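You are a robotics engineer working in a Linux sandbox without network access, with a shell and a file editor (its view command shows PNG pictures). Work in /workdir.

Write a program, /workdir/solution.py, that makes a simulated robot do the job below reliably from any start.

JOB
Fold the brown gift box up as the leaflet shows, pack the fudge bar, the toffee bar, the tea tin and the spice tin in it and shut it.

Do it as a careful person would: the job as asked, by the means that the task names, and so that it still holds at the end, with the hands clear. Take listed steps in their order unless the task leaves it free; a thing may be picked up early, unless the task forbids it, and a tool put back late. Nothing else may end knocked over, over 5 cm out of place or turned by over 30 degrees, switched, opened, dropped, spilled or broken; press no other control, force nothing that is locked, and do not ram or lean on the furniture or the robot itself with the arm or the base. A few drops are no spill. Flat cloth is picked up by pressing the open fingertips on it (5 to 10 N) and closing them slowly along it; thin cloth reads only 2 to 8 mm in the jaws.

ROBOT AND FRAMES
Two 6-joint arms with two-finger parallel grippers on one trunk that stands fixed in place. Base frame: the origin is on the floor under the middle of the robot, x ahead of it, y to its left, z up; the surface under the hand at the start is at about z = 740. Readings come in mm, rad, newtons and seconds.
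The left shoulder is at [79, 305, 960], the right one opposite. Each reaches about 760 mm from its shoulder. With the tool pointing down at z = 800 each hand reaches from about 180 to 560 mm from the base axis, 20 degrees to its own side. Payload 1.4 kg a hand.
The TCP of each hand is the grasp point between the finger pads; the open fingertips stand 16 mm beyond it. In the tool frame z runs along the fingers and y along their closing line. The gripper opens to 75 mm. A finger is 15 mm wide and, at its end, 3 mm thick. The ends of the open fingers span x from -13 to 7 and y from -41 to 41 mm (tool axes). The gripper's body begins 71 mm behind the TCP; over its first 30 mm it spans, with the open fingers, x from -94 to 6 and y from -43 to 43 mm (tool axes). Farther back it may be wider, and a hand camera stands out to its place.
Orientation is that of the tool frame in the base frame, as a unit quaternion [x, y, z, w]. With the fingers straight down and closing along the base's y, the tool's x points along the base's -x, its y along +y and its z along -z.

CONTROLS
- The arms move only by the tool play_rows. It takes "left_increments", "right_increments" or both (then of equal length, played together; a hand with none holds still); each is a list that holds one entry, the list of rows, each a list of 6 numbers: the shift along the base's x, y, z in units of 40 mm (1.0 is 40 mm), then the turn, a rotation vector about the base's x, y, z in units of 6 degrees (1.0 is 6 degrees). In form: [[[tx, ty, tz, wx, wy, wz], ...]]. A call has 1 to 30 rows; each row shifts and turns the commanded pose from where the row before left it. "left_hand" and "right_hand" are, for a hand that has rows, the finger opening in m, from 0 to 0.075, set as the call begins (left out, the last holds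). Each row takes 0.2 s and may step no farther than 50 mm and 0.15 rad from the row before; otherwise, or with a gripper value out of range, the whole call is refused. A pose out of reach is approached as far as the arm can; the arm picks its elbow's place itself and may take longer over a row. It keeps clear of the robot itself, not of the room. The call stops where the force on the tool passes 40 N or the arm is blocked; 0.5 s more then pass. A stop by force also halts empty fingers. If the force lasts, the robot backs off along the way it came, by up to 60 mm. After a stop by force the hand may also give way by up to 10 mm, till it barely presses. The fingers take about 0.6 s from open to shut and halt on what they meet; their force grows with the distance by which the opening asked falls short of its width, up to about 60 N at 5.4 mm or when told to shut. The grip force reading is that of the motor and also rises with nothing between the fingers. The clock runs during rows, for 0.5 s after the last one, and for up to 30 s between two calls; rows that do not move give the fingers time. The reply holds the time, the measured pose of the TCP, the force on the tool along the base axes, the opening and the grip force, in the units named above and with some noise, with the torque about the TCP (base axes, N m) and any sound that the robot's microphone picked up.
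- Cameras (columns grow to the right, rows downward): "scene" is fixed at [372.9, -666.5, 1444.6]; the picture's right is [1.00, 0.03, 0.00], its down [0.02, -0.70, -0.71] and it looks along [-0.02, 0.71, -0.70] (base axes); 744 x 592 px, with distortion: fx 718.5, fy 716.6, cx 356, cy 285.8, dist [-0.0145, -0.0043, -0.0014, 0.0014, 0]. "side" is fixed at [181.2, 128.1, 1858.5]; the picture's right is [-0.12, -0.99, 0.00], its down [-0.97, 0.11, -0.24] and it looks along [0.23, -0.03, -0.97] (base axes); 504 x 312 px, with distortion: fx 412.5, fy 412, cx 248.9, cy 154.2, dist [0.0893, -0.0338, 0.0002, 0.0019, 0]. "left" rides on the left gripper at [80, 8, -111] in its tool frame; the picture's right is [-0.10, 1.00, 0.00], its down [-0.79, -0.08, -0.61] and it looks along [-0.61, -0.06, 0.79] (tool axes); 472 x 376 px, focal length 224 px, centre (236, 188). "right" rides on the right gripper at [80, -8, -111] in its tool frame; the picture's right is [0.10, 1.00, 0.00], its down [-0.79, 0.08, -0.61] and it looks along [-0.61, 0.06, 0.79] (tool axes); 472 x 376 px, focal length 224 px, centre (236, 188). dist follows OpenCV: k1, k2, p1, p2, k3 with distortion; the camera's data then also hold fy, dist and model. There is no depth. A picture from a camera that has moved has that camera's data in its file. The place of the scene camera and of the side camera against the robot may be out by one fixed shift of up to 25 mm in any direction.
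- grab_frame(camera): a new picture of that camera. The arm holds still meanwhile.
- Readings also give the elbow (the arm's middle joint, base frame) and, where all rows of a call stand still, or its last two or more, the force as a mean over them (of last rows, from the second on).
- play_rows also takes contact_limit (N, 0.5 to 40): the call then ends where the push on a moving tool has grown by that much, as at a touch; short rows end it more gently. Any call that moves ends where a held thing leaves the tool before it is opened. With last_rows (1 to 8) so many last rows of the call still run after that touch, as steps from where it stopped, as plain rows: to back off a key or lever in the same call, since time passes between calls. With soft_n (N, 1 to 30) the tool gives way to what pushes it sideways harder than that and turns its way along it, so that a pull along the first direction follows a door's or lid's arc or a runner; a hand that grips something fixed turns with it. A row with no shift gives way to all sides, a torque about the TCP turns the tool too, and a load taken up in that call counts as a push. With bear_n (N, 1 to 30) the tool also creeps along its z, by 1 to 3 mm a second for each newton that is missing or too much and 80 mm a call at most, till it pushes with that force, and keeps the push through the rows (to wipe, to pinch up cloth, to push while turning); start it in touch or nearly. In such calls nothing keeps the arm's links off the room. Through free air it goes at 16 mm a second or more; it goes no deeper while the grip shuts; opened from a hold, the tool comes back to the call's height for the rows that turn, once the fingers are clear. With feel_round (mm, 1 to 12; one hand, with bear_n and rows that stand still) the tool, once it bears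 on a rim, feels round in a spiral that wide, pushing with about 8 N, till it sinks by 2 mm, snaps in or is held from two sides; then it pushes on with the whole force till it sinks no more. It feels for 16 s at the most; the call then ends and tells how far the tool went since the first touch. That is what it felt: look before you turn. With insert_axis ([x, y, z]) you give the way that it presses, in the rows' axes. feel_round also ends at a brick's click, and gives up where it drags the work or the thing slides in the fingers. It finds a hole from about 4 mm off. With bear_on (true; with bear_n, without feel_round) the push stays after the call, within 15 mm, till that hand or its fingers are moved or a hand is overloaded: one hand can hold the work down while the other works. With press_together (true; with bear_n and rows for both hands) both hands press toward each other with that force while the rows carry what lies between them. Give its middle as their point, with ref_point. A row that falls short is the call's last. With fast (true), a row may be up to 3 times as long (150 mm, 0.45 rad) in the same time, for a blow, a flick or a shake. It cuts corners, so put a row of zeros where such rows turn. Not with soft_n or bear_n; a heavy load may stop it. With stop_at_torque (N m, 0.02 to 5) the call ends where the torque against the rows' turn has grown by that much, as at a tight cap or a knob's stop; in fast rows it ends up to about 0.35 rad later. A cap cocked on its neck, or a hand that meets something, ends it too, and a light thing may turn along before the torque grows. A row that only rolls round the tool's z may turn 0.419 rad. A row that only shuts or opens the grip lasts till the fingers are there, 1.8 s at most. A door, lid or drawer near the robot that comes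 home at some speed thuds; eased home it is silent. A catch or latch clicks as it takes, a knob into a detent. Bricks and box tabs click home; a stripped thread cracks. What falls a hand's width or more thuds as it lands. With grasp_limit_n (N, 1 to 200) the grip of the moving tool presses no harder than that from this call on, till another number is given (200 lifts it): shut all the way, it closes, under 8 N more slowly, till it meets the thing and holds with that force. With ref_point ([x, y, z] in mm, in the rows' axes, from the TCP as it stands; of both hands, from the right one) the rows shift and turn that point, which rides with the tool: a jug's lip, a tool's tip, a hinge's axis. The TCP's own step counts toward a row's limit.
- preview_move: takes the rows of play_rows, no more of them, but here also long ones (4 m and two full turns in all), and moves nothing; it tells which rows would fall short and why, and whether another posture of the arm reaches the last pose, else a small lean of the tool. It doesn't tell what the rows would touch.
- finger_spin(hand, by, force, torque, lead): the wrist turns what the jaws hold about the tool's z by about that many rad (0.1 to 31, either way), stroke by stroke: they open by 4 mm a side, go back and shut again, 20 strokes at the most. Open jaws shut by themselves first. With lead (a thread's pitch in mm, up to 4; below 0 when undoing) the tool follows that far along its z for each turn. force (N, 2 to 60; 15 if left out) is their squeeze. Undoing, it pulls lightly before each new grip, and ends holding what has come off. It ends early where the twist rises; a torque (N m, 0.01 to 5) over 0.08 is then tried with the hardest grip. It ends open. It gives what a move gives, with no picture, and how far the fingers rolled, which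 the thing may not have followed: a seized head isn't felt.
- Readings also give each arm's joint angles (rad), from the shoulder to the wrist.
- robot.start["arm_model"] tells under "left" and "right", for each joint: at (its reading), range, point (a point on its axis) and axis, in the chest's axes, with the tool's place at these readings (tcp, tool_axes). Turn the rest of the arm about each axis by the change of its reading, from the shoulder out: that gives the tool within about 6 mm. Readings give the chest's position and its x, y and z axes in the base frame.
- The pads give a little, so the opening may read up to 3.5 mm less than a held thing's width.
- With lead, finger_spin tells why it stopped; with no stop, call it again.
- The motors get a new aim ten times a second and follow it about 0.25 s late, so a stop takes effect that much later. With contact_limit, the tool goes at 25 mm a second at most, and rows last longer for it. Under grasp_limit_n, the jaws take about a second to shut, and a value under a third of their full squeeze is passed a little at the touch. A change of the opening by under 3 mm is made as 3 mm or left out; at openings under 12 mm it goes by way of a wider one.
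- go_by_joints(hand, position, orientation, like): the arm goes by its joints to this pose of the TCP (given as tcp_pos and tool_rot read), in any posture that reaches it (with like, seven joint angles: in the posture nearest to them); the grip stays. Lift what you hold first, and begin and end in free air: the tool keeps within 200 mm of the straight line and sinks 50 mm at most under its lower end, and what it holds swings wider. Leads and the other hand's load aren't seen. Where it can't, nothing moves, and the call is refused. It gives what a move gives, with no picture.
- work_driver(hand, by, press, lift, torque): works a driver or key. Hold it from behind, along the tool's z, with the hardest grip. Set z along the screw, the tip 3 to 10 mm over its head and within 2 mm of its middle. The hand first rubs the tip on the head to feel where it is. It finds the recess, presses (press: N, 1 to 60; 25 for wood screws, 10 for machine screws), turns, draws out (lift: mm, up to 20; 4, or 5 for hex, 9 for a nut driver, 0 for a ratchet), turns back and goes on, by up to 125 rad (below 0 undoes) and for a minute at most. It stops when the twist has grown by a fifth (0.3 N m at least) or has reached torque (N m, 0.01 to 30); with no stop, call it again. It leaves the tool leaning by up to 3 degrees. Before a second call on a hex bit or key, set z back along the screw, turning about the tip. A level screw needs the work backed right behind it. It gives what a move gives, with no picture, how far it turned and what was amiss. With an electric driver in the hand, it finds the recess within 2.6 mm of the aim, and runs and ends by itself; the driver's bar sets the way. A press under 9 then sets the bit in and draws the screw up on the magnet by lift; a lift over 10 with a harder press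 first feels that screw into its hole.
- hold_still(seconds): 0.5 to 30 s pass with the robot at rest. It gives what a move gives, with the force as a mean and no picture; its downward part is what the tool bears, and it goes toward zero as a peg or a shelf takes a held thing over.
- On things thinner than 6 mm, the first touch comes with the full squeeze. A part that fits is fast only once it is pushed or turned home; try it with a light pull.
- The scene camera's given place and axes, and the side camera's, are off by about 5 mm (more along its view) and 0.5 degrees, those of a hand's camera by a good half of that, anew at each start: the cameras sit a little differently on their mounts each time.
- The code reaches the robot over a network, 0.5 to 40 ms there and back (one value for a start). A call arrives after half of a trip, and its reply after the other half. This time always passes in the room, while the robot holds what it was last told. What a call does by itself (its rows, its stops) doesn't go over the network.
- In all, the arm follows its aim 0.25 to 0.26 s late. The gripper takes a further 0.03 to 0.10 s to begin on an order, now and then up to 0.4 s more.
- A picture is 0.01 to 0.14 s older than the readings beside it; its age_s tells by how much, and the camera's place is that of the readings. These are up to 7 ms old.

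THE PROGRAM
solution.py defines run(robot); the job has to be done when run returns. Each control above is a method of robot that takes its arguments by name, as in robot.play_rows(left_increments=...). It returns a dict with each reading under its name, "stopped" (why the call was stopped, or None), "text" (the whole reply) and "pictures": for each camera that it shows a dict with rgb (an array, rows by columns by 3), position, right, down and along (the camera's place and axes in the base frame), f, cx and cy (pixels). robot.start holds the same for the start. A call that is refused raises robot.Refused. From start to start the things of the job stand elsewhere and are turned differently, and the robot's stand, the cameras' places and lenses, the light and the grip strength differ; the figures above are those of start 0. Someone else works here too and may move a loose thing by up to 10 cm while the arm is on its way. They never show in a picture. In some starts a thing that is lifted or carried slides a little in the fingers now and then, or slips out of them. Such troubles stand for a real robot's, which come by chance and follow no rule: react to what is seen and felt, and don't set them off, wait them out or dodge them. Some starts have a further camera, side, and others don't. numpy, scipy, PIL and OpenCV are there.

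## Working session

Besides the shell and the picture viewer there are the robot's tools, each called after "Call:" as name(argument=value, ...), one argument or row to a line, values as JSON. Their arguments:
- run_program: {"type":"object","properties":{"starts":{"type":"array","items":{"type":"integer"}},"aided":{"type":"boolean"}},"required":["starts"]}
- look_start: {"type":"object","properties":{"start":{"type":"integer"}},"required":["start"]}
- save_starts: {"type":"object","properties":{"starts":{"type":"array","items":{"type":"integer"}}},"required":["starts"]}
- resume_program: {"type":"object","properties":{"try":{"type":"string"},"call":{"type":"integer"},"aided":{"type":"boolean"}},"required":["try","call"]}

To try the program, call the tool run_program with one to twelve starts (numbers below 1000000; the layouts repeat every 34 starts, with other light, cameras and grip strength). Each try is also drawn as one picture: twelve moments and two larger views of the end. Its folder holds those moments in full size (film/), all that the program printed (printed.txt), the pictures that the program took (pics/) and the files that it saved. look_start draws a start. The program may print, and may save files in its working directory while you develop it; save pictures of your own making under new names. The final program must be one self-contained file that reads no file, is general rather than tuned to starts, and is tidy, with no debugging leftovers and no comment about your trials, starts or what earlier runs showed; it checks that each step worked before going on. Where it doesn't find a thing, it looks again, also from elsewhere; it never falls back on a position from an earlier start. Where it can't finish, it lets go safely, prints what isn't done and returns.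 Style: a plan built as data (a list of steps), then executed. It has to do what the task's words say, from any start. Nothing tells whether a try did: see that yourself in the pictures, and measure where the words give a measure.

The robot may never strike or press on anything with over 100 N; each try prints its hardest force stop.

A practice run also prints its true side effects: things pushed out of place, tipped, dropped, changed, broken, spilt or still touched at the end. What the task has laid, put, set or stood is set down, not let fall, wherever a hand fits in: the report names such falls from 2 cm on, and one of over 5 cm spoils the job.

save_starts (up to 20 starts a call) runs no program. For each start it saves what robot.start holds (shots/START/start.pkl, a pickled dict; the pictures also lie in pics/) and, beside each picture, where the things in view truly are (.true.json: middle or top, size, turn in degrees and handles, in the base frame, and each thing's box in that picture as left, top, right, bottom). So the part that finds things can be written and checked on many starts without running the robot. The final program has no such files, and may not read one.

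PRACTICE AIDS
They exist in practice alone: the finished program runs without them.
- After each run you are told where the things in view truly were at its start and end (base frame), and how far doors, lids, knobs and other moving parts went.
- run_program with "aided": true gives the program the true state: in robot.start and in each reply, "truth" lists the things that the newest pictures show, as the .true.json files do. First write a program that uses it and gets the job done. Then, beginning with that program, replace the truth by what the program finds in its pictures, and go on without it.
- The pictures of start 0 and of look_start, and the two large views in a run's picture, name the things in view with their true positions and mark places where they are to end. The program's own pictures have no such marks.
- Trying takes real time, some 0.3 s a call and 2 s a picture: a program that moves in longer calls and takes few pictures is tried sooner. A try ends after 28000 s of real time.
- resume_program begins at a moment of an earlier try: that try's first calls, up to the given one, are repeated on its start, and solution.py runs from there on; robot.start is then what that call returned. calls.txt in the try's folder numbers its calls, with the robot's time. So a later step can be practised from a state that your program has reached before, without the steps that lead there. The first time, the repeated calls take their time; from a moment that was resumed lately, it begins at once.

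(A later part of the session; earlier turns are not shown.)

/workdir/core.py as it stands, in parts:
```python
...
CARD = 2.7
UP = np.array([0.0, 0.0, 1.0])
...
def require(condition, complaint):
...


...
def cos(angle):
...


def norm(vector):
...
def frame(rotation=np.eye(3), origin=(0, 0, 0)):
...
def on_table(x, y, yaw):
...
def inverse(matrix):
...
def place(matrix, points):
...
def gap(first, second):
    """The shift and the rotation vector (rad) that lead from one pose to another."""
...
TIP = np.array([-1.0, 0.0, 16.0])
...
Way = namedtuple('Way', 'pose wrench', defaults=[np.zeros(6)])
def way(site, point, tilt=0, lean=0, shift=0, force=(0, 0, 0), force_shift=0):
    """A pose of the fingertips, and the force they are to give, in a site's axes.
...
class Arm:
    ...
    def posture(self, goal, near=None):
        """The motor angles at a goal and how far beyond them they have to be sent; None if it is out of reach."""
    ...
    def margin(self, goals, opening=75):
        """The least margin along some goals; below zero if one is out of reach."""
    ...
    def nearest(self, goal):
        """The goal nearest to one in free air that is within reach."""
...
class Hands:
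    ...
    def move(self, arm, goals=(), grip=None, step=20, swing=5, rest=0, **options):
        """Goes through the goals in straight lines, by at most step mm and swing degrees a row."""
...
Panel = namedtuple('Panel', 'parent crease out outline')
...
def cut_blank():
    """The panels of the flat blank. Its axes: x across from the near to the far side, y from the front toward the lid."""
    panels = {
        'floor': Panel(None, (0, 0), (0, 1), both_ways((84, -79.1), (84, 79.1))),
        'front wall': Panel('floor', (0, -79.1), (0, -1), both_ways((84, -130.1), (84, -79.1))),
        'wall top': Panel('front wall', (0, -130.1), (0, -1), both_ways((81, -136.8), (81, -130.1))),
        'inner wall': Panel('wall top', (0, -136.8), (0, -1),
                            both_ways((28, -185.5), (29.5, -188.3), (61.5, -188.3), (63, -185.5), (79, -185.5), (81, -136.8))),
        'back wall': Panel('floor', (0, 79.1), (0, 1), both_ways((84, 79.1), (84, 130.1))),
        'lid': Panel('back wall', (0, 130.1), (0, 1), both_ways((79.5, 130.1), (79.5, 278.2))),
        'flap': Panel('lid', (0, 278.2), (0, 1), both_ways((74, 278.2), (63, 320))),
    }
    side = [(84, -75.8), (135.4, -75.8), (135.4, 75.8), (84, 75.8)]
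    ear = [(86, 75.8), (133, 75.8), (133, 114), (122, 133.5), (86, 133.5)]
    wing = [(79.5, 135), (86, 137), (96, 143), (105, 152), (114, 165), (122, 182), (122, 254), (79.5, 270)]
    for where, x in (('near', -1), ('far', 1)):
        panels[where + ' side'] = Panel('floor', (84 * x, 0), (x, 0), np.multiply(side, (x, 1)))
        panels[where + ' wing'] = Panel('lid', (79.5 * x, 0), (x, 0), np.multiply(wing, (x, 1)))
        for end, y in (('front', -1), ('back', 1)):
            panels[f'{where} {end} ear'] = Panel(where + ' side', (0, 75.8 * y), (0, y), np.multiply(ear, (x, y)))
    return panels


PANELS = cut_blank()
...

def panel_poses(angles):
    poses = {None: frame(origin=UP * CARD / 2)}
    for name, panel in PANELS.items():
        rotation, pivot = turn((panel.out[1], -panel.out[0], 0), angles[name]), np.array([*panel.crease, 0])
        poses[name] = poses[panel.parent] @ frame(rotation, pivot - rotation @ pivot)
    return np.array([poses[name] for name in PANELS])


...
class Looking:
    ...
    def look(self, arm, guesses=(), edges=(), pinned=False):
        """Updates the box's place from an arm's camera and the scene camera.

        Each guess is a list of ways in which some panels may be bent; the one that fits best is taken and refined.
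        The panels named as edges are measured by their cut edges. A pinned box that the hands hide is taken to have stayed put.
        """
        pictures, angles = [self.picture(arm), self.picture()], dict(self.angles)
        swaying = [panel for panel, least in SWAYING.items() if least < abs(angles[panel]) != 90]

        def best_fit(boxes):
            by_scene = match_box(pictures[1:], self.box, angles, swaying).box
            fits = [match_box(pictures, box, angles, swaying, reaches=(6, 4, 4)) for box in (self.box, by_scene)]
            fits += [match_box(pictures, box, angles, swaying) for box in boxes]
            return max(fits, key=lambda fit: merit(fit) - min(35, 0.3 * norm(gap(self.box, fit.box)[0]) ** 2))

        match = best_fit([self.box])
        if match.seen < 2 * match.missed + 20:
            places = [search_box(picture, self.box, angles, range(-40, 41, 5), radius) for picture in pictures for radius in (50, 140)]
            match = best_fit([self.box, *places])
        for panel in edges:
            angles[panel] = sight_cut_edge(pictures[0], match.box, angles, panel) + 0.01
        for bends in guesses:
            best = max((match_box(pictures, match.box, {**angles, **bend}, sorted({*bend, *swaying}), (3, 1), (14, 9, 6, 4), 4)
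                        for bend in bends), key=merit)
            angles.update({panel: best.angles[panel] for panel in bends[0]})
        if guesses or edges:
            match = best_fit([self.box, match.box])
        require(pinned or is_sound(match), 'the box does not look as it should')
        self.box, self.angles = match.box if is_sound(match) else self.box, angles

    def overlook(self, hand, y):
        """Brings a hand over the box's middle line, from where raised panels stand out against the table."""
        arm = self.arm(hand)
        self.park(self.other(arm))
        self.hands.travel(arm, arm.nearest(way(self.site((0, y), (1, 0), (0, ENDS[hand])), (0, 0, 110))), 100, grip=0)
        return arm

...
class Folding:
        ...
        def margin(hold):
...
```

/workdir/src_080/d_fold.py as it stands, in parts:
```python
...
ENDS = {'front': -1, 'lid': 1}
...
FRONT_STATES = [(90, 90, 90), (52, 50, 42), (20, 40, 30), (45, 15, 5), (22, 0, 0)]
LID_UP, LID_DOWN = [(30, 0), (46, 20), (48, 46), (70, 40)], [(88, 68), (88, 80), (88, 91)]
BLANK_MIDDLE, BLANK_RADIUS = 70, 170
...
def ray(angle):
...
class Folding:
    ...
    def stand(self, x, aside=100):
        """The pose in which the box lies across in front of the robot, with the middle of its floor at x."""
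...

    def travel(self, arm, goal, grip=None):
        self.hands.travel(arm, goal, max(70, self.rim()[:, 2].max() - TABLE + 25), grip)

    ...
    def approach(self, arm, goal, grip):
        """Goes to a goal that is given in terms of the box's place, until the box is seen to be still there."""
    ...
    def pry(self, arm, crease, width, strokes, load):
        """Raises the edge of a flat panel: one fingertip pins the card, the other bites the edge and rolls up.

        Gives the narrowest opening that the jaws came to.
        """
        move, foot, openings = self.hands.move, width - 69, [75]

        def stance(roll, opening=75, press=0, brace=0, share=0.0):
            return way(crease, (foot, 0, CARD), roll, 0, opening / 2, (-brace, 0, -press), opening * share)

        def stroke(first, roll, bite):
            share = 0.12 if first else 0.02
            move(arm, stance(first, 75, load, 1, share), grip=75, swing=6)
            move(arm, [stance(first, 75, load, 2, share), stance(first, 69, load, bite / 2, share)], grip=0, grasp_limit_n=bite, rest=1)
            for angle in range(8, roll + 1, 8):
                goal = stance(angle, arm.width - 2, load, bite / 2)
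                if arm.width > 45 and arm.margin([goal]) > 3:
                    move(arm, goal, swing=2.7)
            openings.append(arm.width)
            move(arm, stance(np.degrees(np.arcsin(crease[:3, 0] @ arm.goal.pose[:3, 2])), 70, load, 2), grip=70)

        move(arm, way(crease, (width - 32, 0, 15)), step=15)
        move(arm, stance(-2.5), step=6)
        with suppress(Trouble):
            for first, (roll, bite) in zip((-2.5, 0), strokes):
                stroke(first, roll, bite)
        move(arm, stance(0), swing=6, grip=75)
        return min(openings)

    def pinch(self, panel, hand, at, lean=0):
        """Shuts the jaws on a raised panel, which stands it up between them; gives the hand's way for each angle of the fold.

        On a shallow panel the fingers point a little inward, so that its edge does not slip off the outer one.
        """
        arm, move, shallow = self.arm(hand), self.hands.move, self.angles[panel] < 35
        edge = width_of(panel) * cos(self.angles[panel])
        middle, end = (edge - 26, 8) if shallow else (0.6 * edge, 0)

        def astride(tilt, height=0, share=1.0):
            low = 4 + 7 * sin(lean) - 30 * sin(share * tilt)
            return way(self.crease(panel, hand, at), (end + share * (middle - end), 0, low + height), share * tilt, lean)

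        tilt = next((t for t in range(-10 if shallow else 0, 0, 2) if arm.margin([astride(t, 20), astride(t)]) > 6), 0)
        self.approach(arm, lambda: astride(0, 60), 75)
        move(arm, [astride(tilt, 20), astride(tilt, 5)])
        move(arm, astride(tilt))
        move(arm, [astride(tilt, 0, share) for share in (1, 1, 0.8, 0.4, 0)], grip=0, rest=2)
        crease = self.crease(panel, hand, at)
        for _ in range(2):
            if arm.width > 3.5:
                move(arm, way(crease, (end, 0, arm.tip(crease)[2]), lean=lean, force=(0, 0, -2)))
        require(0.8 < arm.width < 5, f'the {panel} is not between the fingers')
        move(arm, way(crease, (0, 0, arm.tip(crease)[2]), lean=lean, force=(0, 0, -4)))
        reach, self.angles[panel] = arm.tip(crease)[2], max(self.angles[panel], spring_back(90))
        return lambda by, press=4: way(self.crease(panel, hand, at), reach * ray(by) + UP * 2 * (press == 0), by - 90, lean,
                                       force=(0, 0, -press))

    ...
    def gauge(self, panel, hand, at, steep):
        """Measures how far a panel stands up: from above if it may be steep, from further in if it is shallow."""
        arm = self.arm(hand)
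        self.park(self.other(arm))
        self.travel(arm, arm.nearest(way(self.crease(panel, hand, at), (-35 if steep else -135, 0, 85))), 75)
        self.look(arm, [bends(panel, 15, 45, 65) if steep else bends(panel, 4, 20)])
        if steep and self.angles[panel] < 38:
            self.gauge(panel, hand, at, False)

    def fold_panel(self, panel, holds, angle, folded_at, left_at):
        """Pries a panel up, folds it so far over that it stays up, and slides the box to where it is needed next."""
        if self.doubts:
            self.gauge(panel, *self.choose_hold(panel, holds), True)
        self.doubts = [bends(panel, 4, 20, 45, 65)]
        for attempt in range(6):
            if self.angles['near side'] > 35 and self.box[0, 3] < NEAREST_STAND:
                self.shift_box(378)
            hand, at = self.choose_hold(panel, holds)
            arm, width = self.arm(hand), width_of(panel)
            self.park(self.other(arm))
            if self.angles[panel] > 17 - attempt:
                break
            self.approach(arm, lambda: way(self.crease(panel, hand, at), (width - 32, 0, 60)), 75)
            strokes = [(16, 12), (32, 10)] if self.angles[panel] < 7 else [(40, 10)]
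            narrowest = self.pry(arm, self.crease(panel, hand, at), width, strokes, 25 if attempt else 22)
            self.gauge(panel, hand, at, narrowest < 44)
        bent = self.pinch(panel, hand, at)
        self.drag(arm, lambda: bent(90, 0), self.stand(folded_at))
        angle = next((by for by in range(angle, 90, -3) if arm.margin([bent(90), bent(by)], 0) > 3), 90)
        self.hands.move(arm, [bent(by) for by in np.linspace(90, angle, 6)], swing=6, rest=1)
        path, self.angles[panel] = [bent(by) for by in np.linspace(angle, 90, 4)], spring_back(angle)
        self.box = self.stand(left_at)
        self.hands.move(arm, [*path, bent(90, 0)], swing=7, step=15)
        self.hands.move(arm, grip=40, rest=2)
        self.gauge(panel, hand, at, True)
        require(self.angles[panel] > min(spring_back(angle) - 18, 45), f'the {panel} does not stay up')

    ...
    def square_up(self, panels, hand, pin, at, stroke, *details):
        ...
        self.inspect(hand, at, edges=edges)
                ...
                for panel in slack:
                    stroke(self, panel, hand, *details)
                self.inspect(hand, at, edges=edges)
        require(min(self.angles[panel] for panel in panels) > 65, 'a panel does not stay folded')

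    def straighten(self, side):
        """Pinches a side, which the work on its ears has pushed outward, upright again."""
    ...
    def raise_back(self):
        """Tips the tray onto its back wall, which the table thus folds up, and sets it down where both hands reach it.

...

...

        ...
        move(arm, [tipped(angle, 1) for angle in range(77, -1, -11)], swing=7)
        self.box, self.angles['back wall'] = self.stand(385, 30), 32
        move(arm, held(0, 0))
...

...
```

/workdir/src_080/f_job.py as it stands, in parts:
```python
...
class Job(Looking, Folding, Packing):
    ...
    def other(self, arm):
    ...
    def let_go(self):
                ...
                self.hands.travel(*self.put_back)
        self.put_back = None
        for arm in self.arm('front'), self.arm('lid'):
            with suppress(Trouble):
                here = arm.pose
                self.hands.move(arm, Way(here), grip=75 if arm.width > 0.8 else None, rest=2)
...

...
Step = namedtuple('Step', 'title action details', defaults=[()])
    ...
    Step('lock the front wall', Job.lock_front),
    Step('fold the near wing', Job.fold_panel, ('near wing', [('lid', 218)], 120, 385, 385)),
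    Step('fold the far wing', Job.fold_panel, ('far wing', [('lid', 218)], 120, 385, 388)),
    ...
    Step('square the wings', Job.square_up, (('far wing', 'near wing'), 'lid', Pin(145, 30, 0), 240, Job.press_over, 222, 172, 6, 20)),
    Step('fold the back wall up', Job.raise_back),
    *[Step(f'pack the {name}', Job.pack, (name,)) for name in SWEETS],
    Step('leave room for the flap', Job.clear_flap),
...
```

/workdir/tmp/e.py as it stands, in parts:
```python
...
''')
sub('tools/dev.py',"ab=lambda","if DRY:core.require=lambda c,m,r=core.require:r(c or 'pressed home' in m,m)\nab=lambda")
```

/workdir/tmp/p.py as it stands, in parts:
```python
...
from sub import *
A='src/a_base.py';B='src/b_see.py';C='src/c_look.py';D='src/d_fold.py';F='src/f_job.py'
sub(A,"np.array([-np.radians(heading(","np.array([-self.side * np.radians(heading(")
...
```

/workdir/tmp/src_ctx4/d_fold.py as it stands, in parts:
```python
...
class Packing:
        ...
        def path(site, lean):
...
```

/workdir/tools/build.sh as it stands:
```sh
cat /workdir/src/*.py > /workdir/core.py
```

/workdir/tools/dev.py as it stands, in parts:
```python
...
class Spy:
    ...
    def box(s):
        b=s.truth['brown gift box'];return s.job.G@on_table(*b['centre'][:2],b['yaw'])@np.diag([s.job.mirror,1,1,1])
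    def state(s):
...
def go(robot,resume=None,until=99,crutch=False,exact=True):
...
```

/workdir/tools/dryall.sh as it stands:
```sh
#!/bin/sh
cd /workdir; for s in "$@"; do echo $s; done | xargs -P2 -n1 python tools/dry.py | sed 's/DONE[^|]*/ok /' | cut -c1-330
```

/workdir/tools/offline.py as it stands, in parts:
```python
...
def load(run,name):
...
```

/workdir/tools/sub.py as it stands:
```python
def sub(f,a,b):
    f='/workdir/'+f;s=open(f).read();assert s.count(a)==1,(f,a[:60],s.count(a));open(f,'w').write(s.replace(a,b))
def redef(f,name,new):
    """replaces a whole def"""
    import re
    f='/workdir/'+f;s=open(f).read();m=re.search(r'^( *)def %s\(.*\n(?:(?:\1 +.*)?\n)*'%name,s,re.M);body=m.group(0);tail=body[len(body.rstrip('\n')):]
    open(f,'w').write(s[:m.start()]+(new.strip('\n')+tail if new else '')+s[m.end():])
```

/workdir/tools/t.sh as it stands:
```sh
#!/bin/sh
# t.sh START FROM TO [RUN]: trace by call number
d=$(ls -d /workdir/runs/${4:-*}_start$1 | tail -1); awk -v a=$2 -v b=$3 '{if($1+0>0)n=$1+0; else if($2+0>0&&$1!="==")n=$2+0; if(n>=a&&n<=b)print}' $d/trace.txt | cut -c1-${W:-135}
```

```bash
cd /workdir
python - <<'E'
import sys;sys.path.insert(0,'tools')
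from sub import sub,redef
import subprocess
def where(t):return subprocess.check_output(['grep','-lF',t]+__import__('glob').glob('src/*.py')).decode().split()[0]
def S(a,b):sub(where(a.strip('\n').split('\n')[0]),a,b)
S("'floor': Panel(None, (0, 0), (0, 1),","'floor': Panel(None, (0, 79.1), (0, -1),")
S('''def panel_poses(angles):
    poses = {None: frame(origin=UP * CARD / 2)}
''','''def panel_poses(angles):
    """The poses of all panels. The floor tips about the back crease, but only until the back wall lies on the table."""
    poses, angles = {None: frame(origin=UP * CARD / 2)}, {**angles, 'floor': min(angles['floor'], max(angles['back wall'], 0))}
''')
S('''    def travel(self, arm, goal, grip=None):
''','''    def lifted(self, goal, share=1.0):
        """Where a goal on the flat lid is while the folded back wall holds the lid in the air."""
        crease = self.crease('back wall')
        along = max(0, place(inverse(crease) @ goal.pose, TIP)[0])
        return Way(frame(origin=crease[:3, :3] @ (ray(share * self.angles['back wall']) - ray(0)) * along) @ goal.pose)

    def rocking(self, goal):
        """The arc down to a goal, along which the fingers rock a raised lid onto the table and the tray into the air."""
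        count = int(norm(gap(goal.pose, self.lifted(goal).pose)[0]) / 12) + 1
        return [self.lifted(goal, share) for share in np.linspace(0, 1, count)[::-1]]

    def rock_back(self, arm, step=15):
        """Lets the lid rise under the fingers, which eases the tray down onto its floor."""
        if self.angles['back wall']:
            self.hands.move(arm, self.rocking(arm.goal)[::-1], step=step, rest=1)
        self.angles['floor'] = 0

    def travel(self, arm, goal, grip=None):
''')
S("        move(arm, way(crease, (width - 32, 0, 15)), step=15)","        move(arm, self.rocking(way(crease, (width - 32, 0, 15))), step=15)")
S('''        move(arm, stance(0), swing=6, grip=75)
''','''        move(arm, stance(0), swing=6, grip=75)
        self.rock_back(arm)
''')
S('''        self.approach(arm, lambda: astride(0, 60), 75)
        move(arm, [astride(tilt, 20), astride(tilt, 5)])
''','''        self.approach(arm, lambda: self.lifted(astride(0, 60)), 75)
        move(arm, [*self.rocking(astride(tilt, 20)), astride(tilt, 5)])
''')
S("arm.nearest(way(self.crease(panel, hand, at), (-35 if steep else -135, 0, 85))), 75)","arm.nearest(self.lifted(way(self.crease(panel, hand, at), (-35 if steep else -135, 0, 85)))), 75)")
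S("lambda: way(self.crease(panel, hand, at), (width - 32, 0, 60)), 75)","lambda: self.lifted(way(self.crease(panel, hand, at), (width - 32, 0, 60))), 75)")
S('''        self.gauge(panel, hand, at, True)
        require(''','''        self.rock_back(arm)
        self.gauge(panel, hand, at, True)
        require(''')
redef('src/d_fold.py','pin','''
    def stand_back(self, hand, y):
        self.travel(self.arm(hand), way(self.site((0, y + 170 * ENDS[hand]), (1, 0), (0, ENDS[hand])), (0, 0, 90), lean=25))

    def pin(self, hand, y, tilt, lean):
        """Lets the other hand pin the card to the table, with shut fingers that lean away from this hand."""
        arm, site = self.other(self.arm(hand)), self.site((0, y), (0, ENDS[hand]), (-1, 0))
        self.stand_back(hand, y)
        self.travel(arm, self.lifted(way(site, (0, 0, 25), tilt, lean)), 0)
        pressing = way(site, (0, 0, 5), tilt, lean, force=(0, 0, -16))
        self.hands.move(arm, [*self.rocking(pressing), pressing], step=8)
        self.angles['floor'] = 90 * (y > PANELS['floor'].crease[1])
''')
S('''                    stroke(self, panel, hand, *details)
''','''                    stroke(self, panel, hand, *details)
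                if self.angles['floor']:
                    self.stand_back(hand, pin.y)
                    self.rock_back(self.other(self.arm(hand)), 5)
''')
S("arm.nearest(way(self.site((0, y), (1, 0), (0, ENDS[hand])), (0, 0, 110))), 100, grip=0)","arm.nearest(self.lifted(way(self.site((0, y), (1, 0), (0, ENDS[hand])), (0, 0, 110)))), 100, grip=0)")
S('''        for panel in edges:
            angles[panel] = sight''','''        for panel in edges:
            angles['back wall'] = match.angles['back wall']
            angles[panel] = sight''')
S('''        self.put_back = None
        for arm in self.arm('front'), self.arm('lid'):
            with suppress(Trouble):
                here''','''        self.put_back, self.angles['floor'] = None, 0
        for arm in self.arm('front'), self.arm('lid'):
            with suppress(Trouble):
                here''') if False else sub('src/f_job.py',"        self.put_back = None\n","        self.put_back, self.angles['floor'] = None, 0\n")
S("which the table thus folds up, and sets it down where both hands reach it.","which the table thus folds up, and sets it down again.")
S("self.box, self.angles['back wall'] = self.stand(385, 30), 32","self.box, self.angles['back wall'] = self.stand(385), 32")
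sub('src/f_job.py',"    Step('fold the back wall up', Job.raise_back),\n","    Step('slide the box to where both hands reach it', Job.shift_box, (385, 30)),\n")
sub('src/f_job.py',"    Step('fold the near wing',","    Step('fold the back wall up', Job.raise_back),\n    Step('fold the near wing',")
# harness: true pose of the floor frame while the tray is rocked up
sub('tools/dev.py',"b=s.truth['brown gift box'];return s.job.G@on_table(*b['centre'][:2],b['yaw'])@np.diag","b=s.truth['brown gift box'];return s.job.G@on_table(*b['centre'][:2],b['yaw'])@frame(origin=(0,-(79*(1-cos(b['tilt']))+2)*bool(s.job.angles['floor']),0))@np.diag")
E
sh tools/build.sh; sed -n '/def berth/,/^# ---/p' core.py
cat > solution.py <<'E'
import sys; sys.path.insert(0,'/workdir/tools')
import dev
def run(robot):dev.go(robot)
E
sh tools/dryall.sh 13 23
```

```text
    def berth(self, spot, hand, grip):
        """The site of a sweet at a spot on the box's floor, when a hand has it between jaws that close across the box."""
        return frame(turn(UP, heading(self.box[:, 1] * ENDS[hand]) - 90 - grip.spin), place(self.box, (*spot, CARD)))

    def pack(self, name):
        grip = self.hover(name)
        if grip and not fits_box(name, *grip[1:]):
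            self.set_aside(name, grip)
            grip = self.hover(name)
        if grip:
            own = 'lid' if grip.arm is self.arm('lid') else 'front'
            taken = [place(inverse(self.box), site[:3, 3]) for other, site in self.sweets.items() if self.is_packed(other)]
            slots = [SLOTS[SWEETS[name].round, end] for end in sorted(ENDS, key=lambda end: end != own)]
            slot = max(slots, key=lambda slot: min([50] + [norm(spot[:2] - slot) for spot in taken]))
            self.carry(name, grip, self.berth(slot, own, grip), 80 if own == 'front' else self.rim()[:, 2].max() - TABLE + 45)
        require(self.is_packed(name), f'the {name} is not in the box')

    def foremost(self):
        """Looks into the box; gives the room that the sweets leave for the flap, and the sweet that leaves the least."""
        arm = self.overlook('front', -10)
        self.look(arm)
        picture, rooms = self.picture(arm), []
        for name, sweet in SWEETS.items():
            self.sweets[name] = next((site for site, _ in sight_sweet(picture, sweet) if self.holds(site)), self.sweets[name])
            rooms.append((place(inverse(self.box) @ self.sweets[name], corners_of(sweet))[:, 1].min() - FLAP_LINE, name))
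        return min(rooms)

    def clear_flap(self):
        """Sets any sweet that the flap would come down on further into the box."""
        room, name = self.foremost()
        for least in 4, 3, 1:
            if room < least:
                grip, (x, y, _) = Grip(self.arm('front'), 0, 10), place(inverse(self.box), self.sweets[name][:3, 3])
                self.sweets[name] = self.berth((x, y), 'front', grip)
                self.travel(grip.arm, self.over(self.sweets[name], grip, 70), SWEETS[name].size[0] + 13)
                self.carry(name, grip, self.berth((x, y + 10 - room), 'front', grip), 20)
                room, name = self.foremost()
        require(room > 0, f'the {name} is in the way of the flap')


# ---------------------------------------------------------------- the job
23 | !! 280 fold the far wing: the right hand cannot reach | room 12.0 fudge bar fud -34,-25/-259,-122 tof 37,33/398,101 tea 37,-30/-243,-359 spi -34,38/220,150 | ok | 759
13 | !! 292 fold the far wing: the left hand cannot reach | room 12.0 toffee bar fud 37,33/-96,379 tof -34,-25/161,-298 tea -34,38/-196,176 spi 37,-30/252,-125 | ok | 768
```

```bash
cd /workdir && grep -B8 -A3 "^!!" tmp/dry13/trace.txt | cut -c1-110; python - <<'E'
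import sys,pickle;sys.path[:0]=['tools','.']
from core import *
class R: start=pickle.load(open('shots/13/start.pkl','rb'))
j=Job(R);j.angles['back wall']=30;a=j.arm('lid')
for x,aside in (385,100),(385,60),(385,30),(370,100),(370,30),(400,30):
    j.box=j.stand(x,aside);o=[]
    for p,at in ('near wing',218),('far wing',218),('flap',0):
        c=j.crease(p,'lid',at)
        o.append([round(a.margin([j.lifted(way(c,q))])) for q in ((10,0,60),(10,0,35),(10,0,15),(0,0,4),(-35,0,85),(-135,0,85))])
    print(x,aside,o,round(a.margin([j.lifted(way(j.site((0,240),(1,0),(0,1)),(0,0,110)))])))
j.box=j.stand(385,100);c=j.crease('far wing','lid',218)
print(np.degrees(a.limits).round(),np.degrees(a.posture(j.lifted(way(c,(10,0,15))),None)[0]).round())
E
```

```text
285 stroke:917 l e-88,19,-62 F0,-1,-1 w66 
286 stroke:917 l e-99,25,-68 F0,-1,-1 w66 
287 stroke:917 l e-105,31,-75 F0,-1,-1 w66 
288 stroke:919 l e-77,22,-66 F0,-1,-1 w70 
289 pry:926 l e0,-1,0 F0,-1,-1 w75 
290 rock_bac:877 l e-3,-5,0 F0,-1,-1 w75 
291 gauge:1041 l e-3,-4,5 F0,-1,-1 w75 
292 approach:894<pinch l e2,0,7 F0,-1,-1 w75 
!! 292 fold the far wing: the left hand cannot reach
293 let_go:1571 r e0,0,3 F2,0,-1 w75 
294 let_go:1572 r e0,0,4 F2,0,-1 w75 
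295 let_go:1571 l e1,-1,5 F0,-1,-1 w75 
385 100 [[32, 37, 36, 39, 24, 13], [12, 17, 21, 25, 15, 25], [20, 25, 29, 32, 17, 20]] 14
385 60 [[33, 39, 36, 39, 26, 17], [16, 21, 25, 29, 18, 26], [21, 26, 30, 33, 19, 24]] 16
385 30 [[34, 40, 36, 39, 27, 19], [19, 24, 28, 31, 20, 27], [21, 27, 31, 34, 20, 26]] 17
370 100 [[32, 35, 29, 32, 25, 15], [15, 20, 24, 28, 17, 25], [21, 26, 30, 33, 19, 23]] 15
370 30 [[35, 35, 29, 32, 28, 20], [21, 26, 30, 33, 22, 28], [23, 28, 32, 35, 21, 28]] 18
400 30 [[34, 39, 43, 46, 26, 17], [16, 21, 25, 29, 18, 27], [20, 25, 29, 32, 18, 25]] 16
[[-148.  -88.   20.  -88.    2. -118.]
 [ 173.  118.  175.   88.  178.  118.]] [ 31.  53.  60.  67.  90. -59.]
```

```bash
cd /workdir && python - <<'E'
import sys;sys.path.insert(0,'tools')
from sub import sub
sub('src/d_fold.py',"[*self.rocking(astride(tilt, 20)), astride(tilt, 5)]","[*self.rocking(astride(0, 20))[:-1], astride(tilt, 20), astride(tilt, 5)]")
E
sh tools/build.sh; sh tools/dryall.sh 13 23 | cut -c1-200
cat > solution.py <<'E'
import sys,os; sys.path.insert(0,'/workdir/tools')
import dev
def run(robot):dev.go(robot,resume=('077_start'+os.getcwd().split('start')[-1],11),until=17)
E
```

```text
23 | room 12.0 fudge bar fud -34,-25/-259,-122 tof 37,33/398,101 tea 37,-30/-243,-359 spi -34,38/220,150 | ok | 742
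13 | room 12.0 toffee bar fud 37,33/-96,379 tof -34,-25/161,-298 tea -34,38/-196,176 spi 37,-30/252,-125 | ok | 750
```

Call:
resume_program(
  try="077_start264",
  call=299,
  aided=true,
)

```text
start 264: the program ran to its end; ended at 765 s after 222 calls; force stops 0; side effects: none; picture: runs/082_start264/film.png
truly, at the start (base frame, mm): brown gift box middle [348.0, -187.0, 741.0], turned 35.0 degrees; fudge bar middle [336.0, 348.0, 751.0], turned -2.0 degrees; brown gift box inside top [347.0, -186.0, 743.0], turned 35.0 degrees; toffee bar middle [555.0, -441.0, 751.0], turned 8.0 degrees; tea tin middle [432.0, 145.0, 751.0], turned 105.0 degrees; spice tin middle [475.0, -520.0, 751.0], turned 162.0 degrees; brown gift box right lid wing middle [310.0, 40.0, 741.0], turned to 0.0 degrees (shut 90.0, open 0.0); brown gift box left front ear middle [318.0, -336.0, 741.0], turned to -0.0 degrees (shut 90.0, open 0.0); brown gift box lid middle [230.0, -20.0, 741.0], turned to -0.0 degrees (shut 90.0, open 0.0); brown gift box wall top middle [424.0, -297.0, 741.0], turned to -0.0 degrees (shut 90.0, open 0.0); brown gift box front wall middle [408.0, -273.0, 741.0], turned to -0.0 degrees (shut 90.0, open 0.0); brown gift box inner wall middle [441.0, -320.0, 741.0], turned to -0.0 degrees (shut 90.0, open 0.0); brown gift box lid flap middle [176.0, 58.0, 741.0], turned to 0.0 degrees (shut 90.0, open 0.0); brown gift box right back ear middle [377.0, -39.0, 741.0], turned to 0.0 degrees (shut 90.0, open 0.0); brown gift box back wall middle [287.0, -101.0, 741.0], turned to -0.0 degrees (shut 90.0, open 0.0); brown gift box left side middle [258.0, -250.0, 741.0], turned to 0.0 degrees (shut 90.0, open 0.0)
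truly, at the end (base frame, mm): brown gift box middle [387.0, -31.0, 741.0], turned 0.0 degrees; fudge bar middle [336.0, 348.0, 751.0], turned -2.0 degrees; brown gift box inside top [387.0, -29.0, 743.0], turned 0.0 degrees; toffee bar middle [555.0, -441.0, 751.0], turned 8.0 degrees; tea tin middle [448.0, 401.0, 751.0], turned 139.0 degrees; spice tin middle [475.0, -520.0, 751.0], turned 162.0 degrees; brown gift box wall top middle [387.0, -107.0, 793.0], turned to 89.9 degrees (shut 90.0, open 0.0); brown gift box inner wall middle [387.0, -103.0, 767.0], turned to 89.3 degrees (shut 90.0, open 0.0); brown gift box front wall middle [387.0, -110.0, 767.0], turned to 89.4 degrees (shut 90.0, open 0.0); brown gift box left side middle [303.0, -31.0, 767.0], turned to 90.3 degrees (shut 90.0, open 0.0); brown gift box right side middle [471.0, -31.0, 767.0], turned to 90.6 degrees (shut 90.0, open 0.0); brown gift box left back ear middle [332.0, 47.0, 767.0], turned to 85.8 degrees (shut 90.0, open 0.0); brown gift box right back ear middle [443.0, 47.0, 767.0], turned to 85.8 degrees (shut 90.0, open 0.0); brown gift box lid flap middle [388.0, 233.0, 836.0], turned to 69.3 degrees (shut 90.0, open 0.0); brown gift box back wall middle [387.0, 72.0, 751.0], turned to 22.3 degrees (shut 90.0, open 0.0); brown gift box left lid wing middle [309.0, 161.0, 807.0], turned to 93.0 degrees (shut 90.0, open 0.0)
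truly, parts that move: brown gift box right lid wing turns from 90 (shut) to 0 (open) degrees: 0 at the start, 0 to 172 on the way, 94.7 at the end; brown gift box left front ear turns from 90 (shut) to 0 (open) degrees: -0 at the start, -0 to 89.6 on the way, 89.6 at the end; brown gift box lid turns from 90 (shut) to 0 (open) degrees: -0 at the start, -2.2 to 0.1 on the way, -0.5 at the end; brown gift box wall top turns from 90 (shut) to 0 (open) degrees: -0 at the start, -0 to 89.9 on the way, 89.9 at the end; brown gift box front wall turns from 90 (shut) to 0 (open) degrees: -0 at the start, -0 to 89.4 on the way, 89.4 at the end; brown gift box inner wall turns from 90 (shut) to 0 (open) degrees: -0 at the start, -0 to 89.3 on the way, 89.3 at the end; brown gift box lid flap turns from 90 (shut) to 0 (open) degrees: 0 at the start, 0 to 134.4 on the way, 69.3 at the end; brown gift box right back ear turns from 90 (shut) to 0 (open) degrees: 0 at the start, 0 to 89.5 on the way, 85.8 at the end
```

```bash
cd /workdir && d=$(ls -d runs/* | tail -1); cat $d/sum.txt | cut -c1-150; grep "look" $d/trace.txt | sed 's/^ *look //; s/:[0-9]*//' | tr '\n' '|'
```

```text
== 11 fold back wall up 299-318 t482 BW:32
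== 12 fold near wing 318-359 t536 BW:25 nw:61
== 13 fold far wing 359-419 t612 fw:61
== 14 fold flap 419-459 t669 flap:69
== 15 square wings 459-509 t749 BW:22 nw:93 fw:95
== 16 slide box to where both hands reach it 509-521 t764
302 approach<grip_tra err 0,1,0|309 overlook r e3,2,3 F-1,-1,-3 w40 |310 overlook r e-1,-1,1 F-3,-3,0 w0 |312 inspect<raise_ba err 1,1,0 BW 31/32|315 gauge_li err 0,-1,0 BW 31/32|316 overlook r e2,1,2 F3,1,-1 w0 |318 inspect<gauge_li err 1,1,0|322 approach<fold_pan err 1,-1,0|341 gauge err 2,1,1 nw 17/18|344 gauge err 3,2,1 nw 19/18|347 approach<pinch err 1,-1,0|359 gauge err 1,1,0 nw 62/61|362 approach<fold_pan err 4,1,0|381 gauge err 3,-1,0 fw 14/17|384 gauge err 1,-1,0 fw 16/17|387 approach<fold_pan err 2,0,0|401 gauge err 2,-1,0 fw 28/29|404 gauge err 1,-1,0 fw 25/29|407 approach<pinch err 2,0,0|419 gauge err 4,0,0 fw 60/61|422 approach<fold_pan err 2,0,0|441 gauge err 1,-2,0 flap 23/22|444 gauge err 0,-2,-1 flap 22/22|447 approach<pinch err 2,-1,0|459 gauge err 0,-1,0 flap 72/69|460 overlook l e-1,2,-2 F-1,1,-1 w0 |462 inspect<square_u err 2,0,0 fw 61/61 nw 58/60|468 approach<press_ov err 4,2,0|477 approach<press_ov err 3,1,0|487 park<overlook r e-2,-5,2 F2,2,-1 w0 |488 park<overlook r e-2,0,2 F1,0,0 w75 |489 overlook l e-2,2,-1 F-7,5,-2 w0 |491 inspect<square_u err 3,1,0 fw 69/71 nw 94/93|497 approach<press_ov err 3,2,0|505 park<overlook r e-1,-3,-3 F5,3,1 w0 |506 park<overlook r e0,-1,-2 F2,0,0 w75 |507 overlook l e0,-1,0 F-4,2,0 w0 |509 inspect<square_u err 3,1,0 fw 94/95 nw 93/93|513 approach<grip_tra err 2,-1,0|518 overlook r e3,1,1 F0,0,-3 w40 |519 overlook r e1,-2,2 F-4,-4,0 w0 |521 inspect<shift_bo err 1,0,0|
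```

```bash
cd /workdir && W=120 sh tools/t.sh 264 319 356 082; echo ...; W=120 sh tools/t.sh 264 462 505 082
```

```text
319 park:888<fold_pan r e4,0,2 F4,0,1 w75 
320 approach:894<fold_pan l e-2,-1,-2 F3,-1,2 w75 
   look 322 approach:895<fold_pan err 1,-1,0
323 pry:921 l e0,2,-1 F-1,0,2 w75 B:(385,-93,0,24) BW:28
324 pry:922 l e-1,2,1 F0,0,4 w75 B:(385,-91,0,28)
325 stroke:912 l e-2,0,0 F2,-2,23 w75 
326 stroke:913 l e-2,3,1 F-7,1,22 w68 
327 stroke:917 l e-5,4,1 F-10,1,21 w67 nw:18
328 stroke:917 l e-6,6,2 F-8,1,19 w65 nw:31
329 stroke:919 l e-4,2,2 F3,-1,16 w70 nw:10
330 stroke:912 l e-1,-1,2 F1,-2,19 w75 
331 stroke:913 l e-2,2,1 F-8,1,20 w67 
332 stroke:917 l e-6,3,1 F-6,-1,21 w63 nw:24
333 stroke:917 l e-8,5,2 F-9,1,20 w58 nw:30
334 stroke:917 l e-12,6,3 F-7,0,18 w52 nw:39
335 stroke:917 l e-14,6,3 F-11,1,18 w42 B:(388,-94,-2,28) nw:19
336 stroke:919 l e-15,4,5 F1,0,17 w69 
337 pry:926 l e-10,3,3 F3,-2,0 w75 
338 rock_bac:877 l e-1,2,-2 F0,0,-2 w75 B:(388,-104,-3,0)
339 gauge:1041 l e0,2,-3 F-3,1,-2 w75 
   look 341 gauge:1042 err 2,1,1 nw 17/18
342 gauge:1041 l e1,2,0 F-6,2,-1 w75 
   look 344 gauge:1042 err 3,2,1 nw 19/18
345 approach:894<pinch l e0,-3,1 F1,-2,1 w75 
   look 347 approach:895<pinch err 1,-1,0
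348 pinch:945 l e-2,1,-2 F0,0,2 w75 B:(389,-98,-2,20)
349 pinch:946 l e-3,2,-2 F1,1,6 w75 
350 pinch:947 l e16,-4,22 F-3,0,14 w2 B:(400,-101,-2,25) BW:25 nw:86
351 pinch:953 l e4,-1,3 F-2,2,0 w2 B:(395,-100,-2,24)
352 drag:1000 l e7,-1,1 F3,-2,-2 w2 B:(392,-94,0,24)
353 fold_pan:1066 l e-1,3,-2 F-5,2,1 w2 B:(387,-92,0,25) nw:119
354 fold_pan:1069 l e2,1,0 F4,-2,-2 w2 nw:89
355 fold_pan:1070 l e1,1,1 F3,-2,-1 w40 B:(388,-97,0,14) nw:61
356 rock_bac:877 l e0,2,0 F-1,1,-2 w40 B:(388,-100,0,0)
...
   look 462 inspect:781<square_u err 2,0,0 fw 61/61 nw 58/60
463 stand_ba:1076 l e1,1,1 F0,0,2 w0 
464 pin:1082 r e2,0,-3 F0,1,0 w0 
465 pin:1084 r e6,-4,1 F-2,-2,18 w0 B:(386,-95,0,21) BW:21
466 approach:894<press_ov l e0,-1,2 F2,0,3 w0 B:(386,-102,0,21)
   look 468 approach:895<press_ov err 4,2,0
469 press_ov:1100 l e-1,0,1 F0,0,2 w0 
470 press_ov:1101 l e7,1,0 F7,0,1 w0 fw:126
471 press_ov:1105 l e-2,1,-4 F2,2,3 w0 fw:140
472 press_ov:1105 l e-19,5,-10 F3,0,3 w0 fw:170
473 press_ov:1105 l e-33,11,-6 F2,1,16 w0 fw:85
474 press_ov:1109 l e-4,1,1 F-1,-1,0 w0 fw:71
475 approach:894<press_ov l e-2,1,0 F-1,0,2 w0 
   look 477 approach:895<press_ov err 3,1,0
478 press_ov:1100 l e-1,4,0 F0,0,2 w0 
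479 press_ov:1101 l e-3,4,-2 F-7,0,4 w0 nw:137
480 press_ov:1105 l e-2,4,-4 F-5,0,5 w0 nw:145
481 press_ov:1105 l e-1,4,-5 F-6,0,5 w0 nw:158
482 press_ov:1105 l e-1,3,-5 F-3,0,6 w0 nw:172
483 press_ov:1105 l e-2,2,0 F-4,1,15 w0 
484 press_ov:1109 l e0,1,-1 F3,-1,-1 w0 nw:93
485 stand_ba:1076 l e0,3,0 F0,0,2 w0 
486 rock_bac:877 r e-3,-2,-3 F2,2,-2 w0 B:(386,-103,0,0)
487 park:888<overlook r e-2,-5,2 F2,2,-1 w0 
488 park:888<overlook r e-2,0,2 F1,0,0 w75 
489 overlook:777 l e-2,2,-1 F-7,5,-2 w0 
   look 491 inspect:781<square_u err 3,1,0 fw 69/71 nw 94/93
492 stand_ba:1076 l e1,1,-3 F1,0,3 w0 
493 pin:1082 r e0,2,0 F-2,-2,2 w0 
494 pin:1084 r e6,-3,1 F2,0,19 w0 B:(386,-96,0,20)
495 approach:894<press_ov l e2,0,1 F-1,2,2 w0 B:(386,-102,0,20)
   look 497 approach:895<press_ov err 3,2,0
498 press_ov:1100 l e-2,1,-1 F-3,2,0 w0 
499 press_ov:1101 l e-7,2,-8 F7,-2,2 w0 fw:156
500 press_ov:1105 l e-4,1,-6 F4,0,6 w0 fw:172
501 press_ov:1105 l e-2,1,-1 F4,0,13 w0 
502 press_ov:1109 l e-1,-1,0 F-6,2,0 w0 fw:95
503 stand_ba:1076 l e-1,-2,1 F0,1,3 w0 
504 rock_bac:877 r e-2,0,-3 F3,2,-1 w0 B:(386,-104,0,0)
505 park:888<overlook r e-1,-3,-3 F5,3,1 w0 
```

```bash
cd /workdir && grep "look.*press_ov" runs/077_start264/trace.txt runs/077_start246/trace.txt | cut -c1-90; python - <<'E'
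import sys;sys.path.insert(0,'tools')
from sub import sub
sub('src/d_fold.py','''        count = int(norm(gap(goal.pose, self.lifted(goal).pose)[0]) / 12) + 1
        return [self.lifted(goal, share) for share in np.linspace(0, 1, count)[::-1]]
''','''        count = 12 if norm(gap(goal.pose, self.lifted(goal).pose)[0]) > 5 else 1
        return [self.lifted(goal, share) for share in np.linspace(0, 1, count)[::-1]]
''')
sub('src/d_fold.py',"def rock_back(self, arm, step=15):","def rock_back(self, arm):")
sub('src/d_fold.py',"[::-1], step=step, rest=1)","[::-1], rest=1)")
sub('src/d_fold.py',"self.rock_back(self.other(self.arm(hand)), 5)","self.rock_back(self.other(self.arm(hand)))")
sub('src/d_fold.py',"LID_UP, LID_DOWN = [(30, 0),","LID_UP, LID_DOWN = [(25, 0),")
E
sh tools/build.sh
cat > solution.py <<'E'
import sys; sys.path.insert(0,'/workdir/tools')
import dev
def run(robot):dev.go(robot)
E
```

```text
runs/077_start264/trace.txt:   look 169 approach:876<press_ov err 7,1,0
runs/077_start264/trace.txt:   look 180 approach:876<press_ov err 2,2,0
runs/077_start264/trace.txt:   look 458 approach:876<press_ov err 2,0,0
runs/077_start264/trace.txt:   look 468 approach:876<press_ov err 2,0,0
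runs/077_start246/trace.txt:   look 186 approach:876<press_ov err 1,0,0
runs/077_start246/trace.txt:   look 197 approach:876<press_ov err 1,2,0
runs/077_start246/trace.txt:   look 478 approach:876<press_ov err 2,0,-1
runs/077_start246/trace.txt:   look 487 approach:876<press_ov err 2,0,0
```

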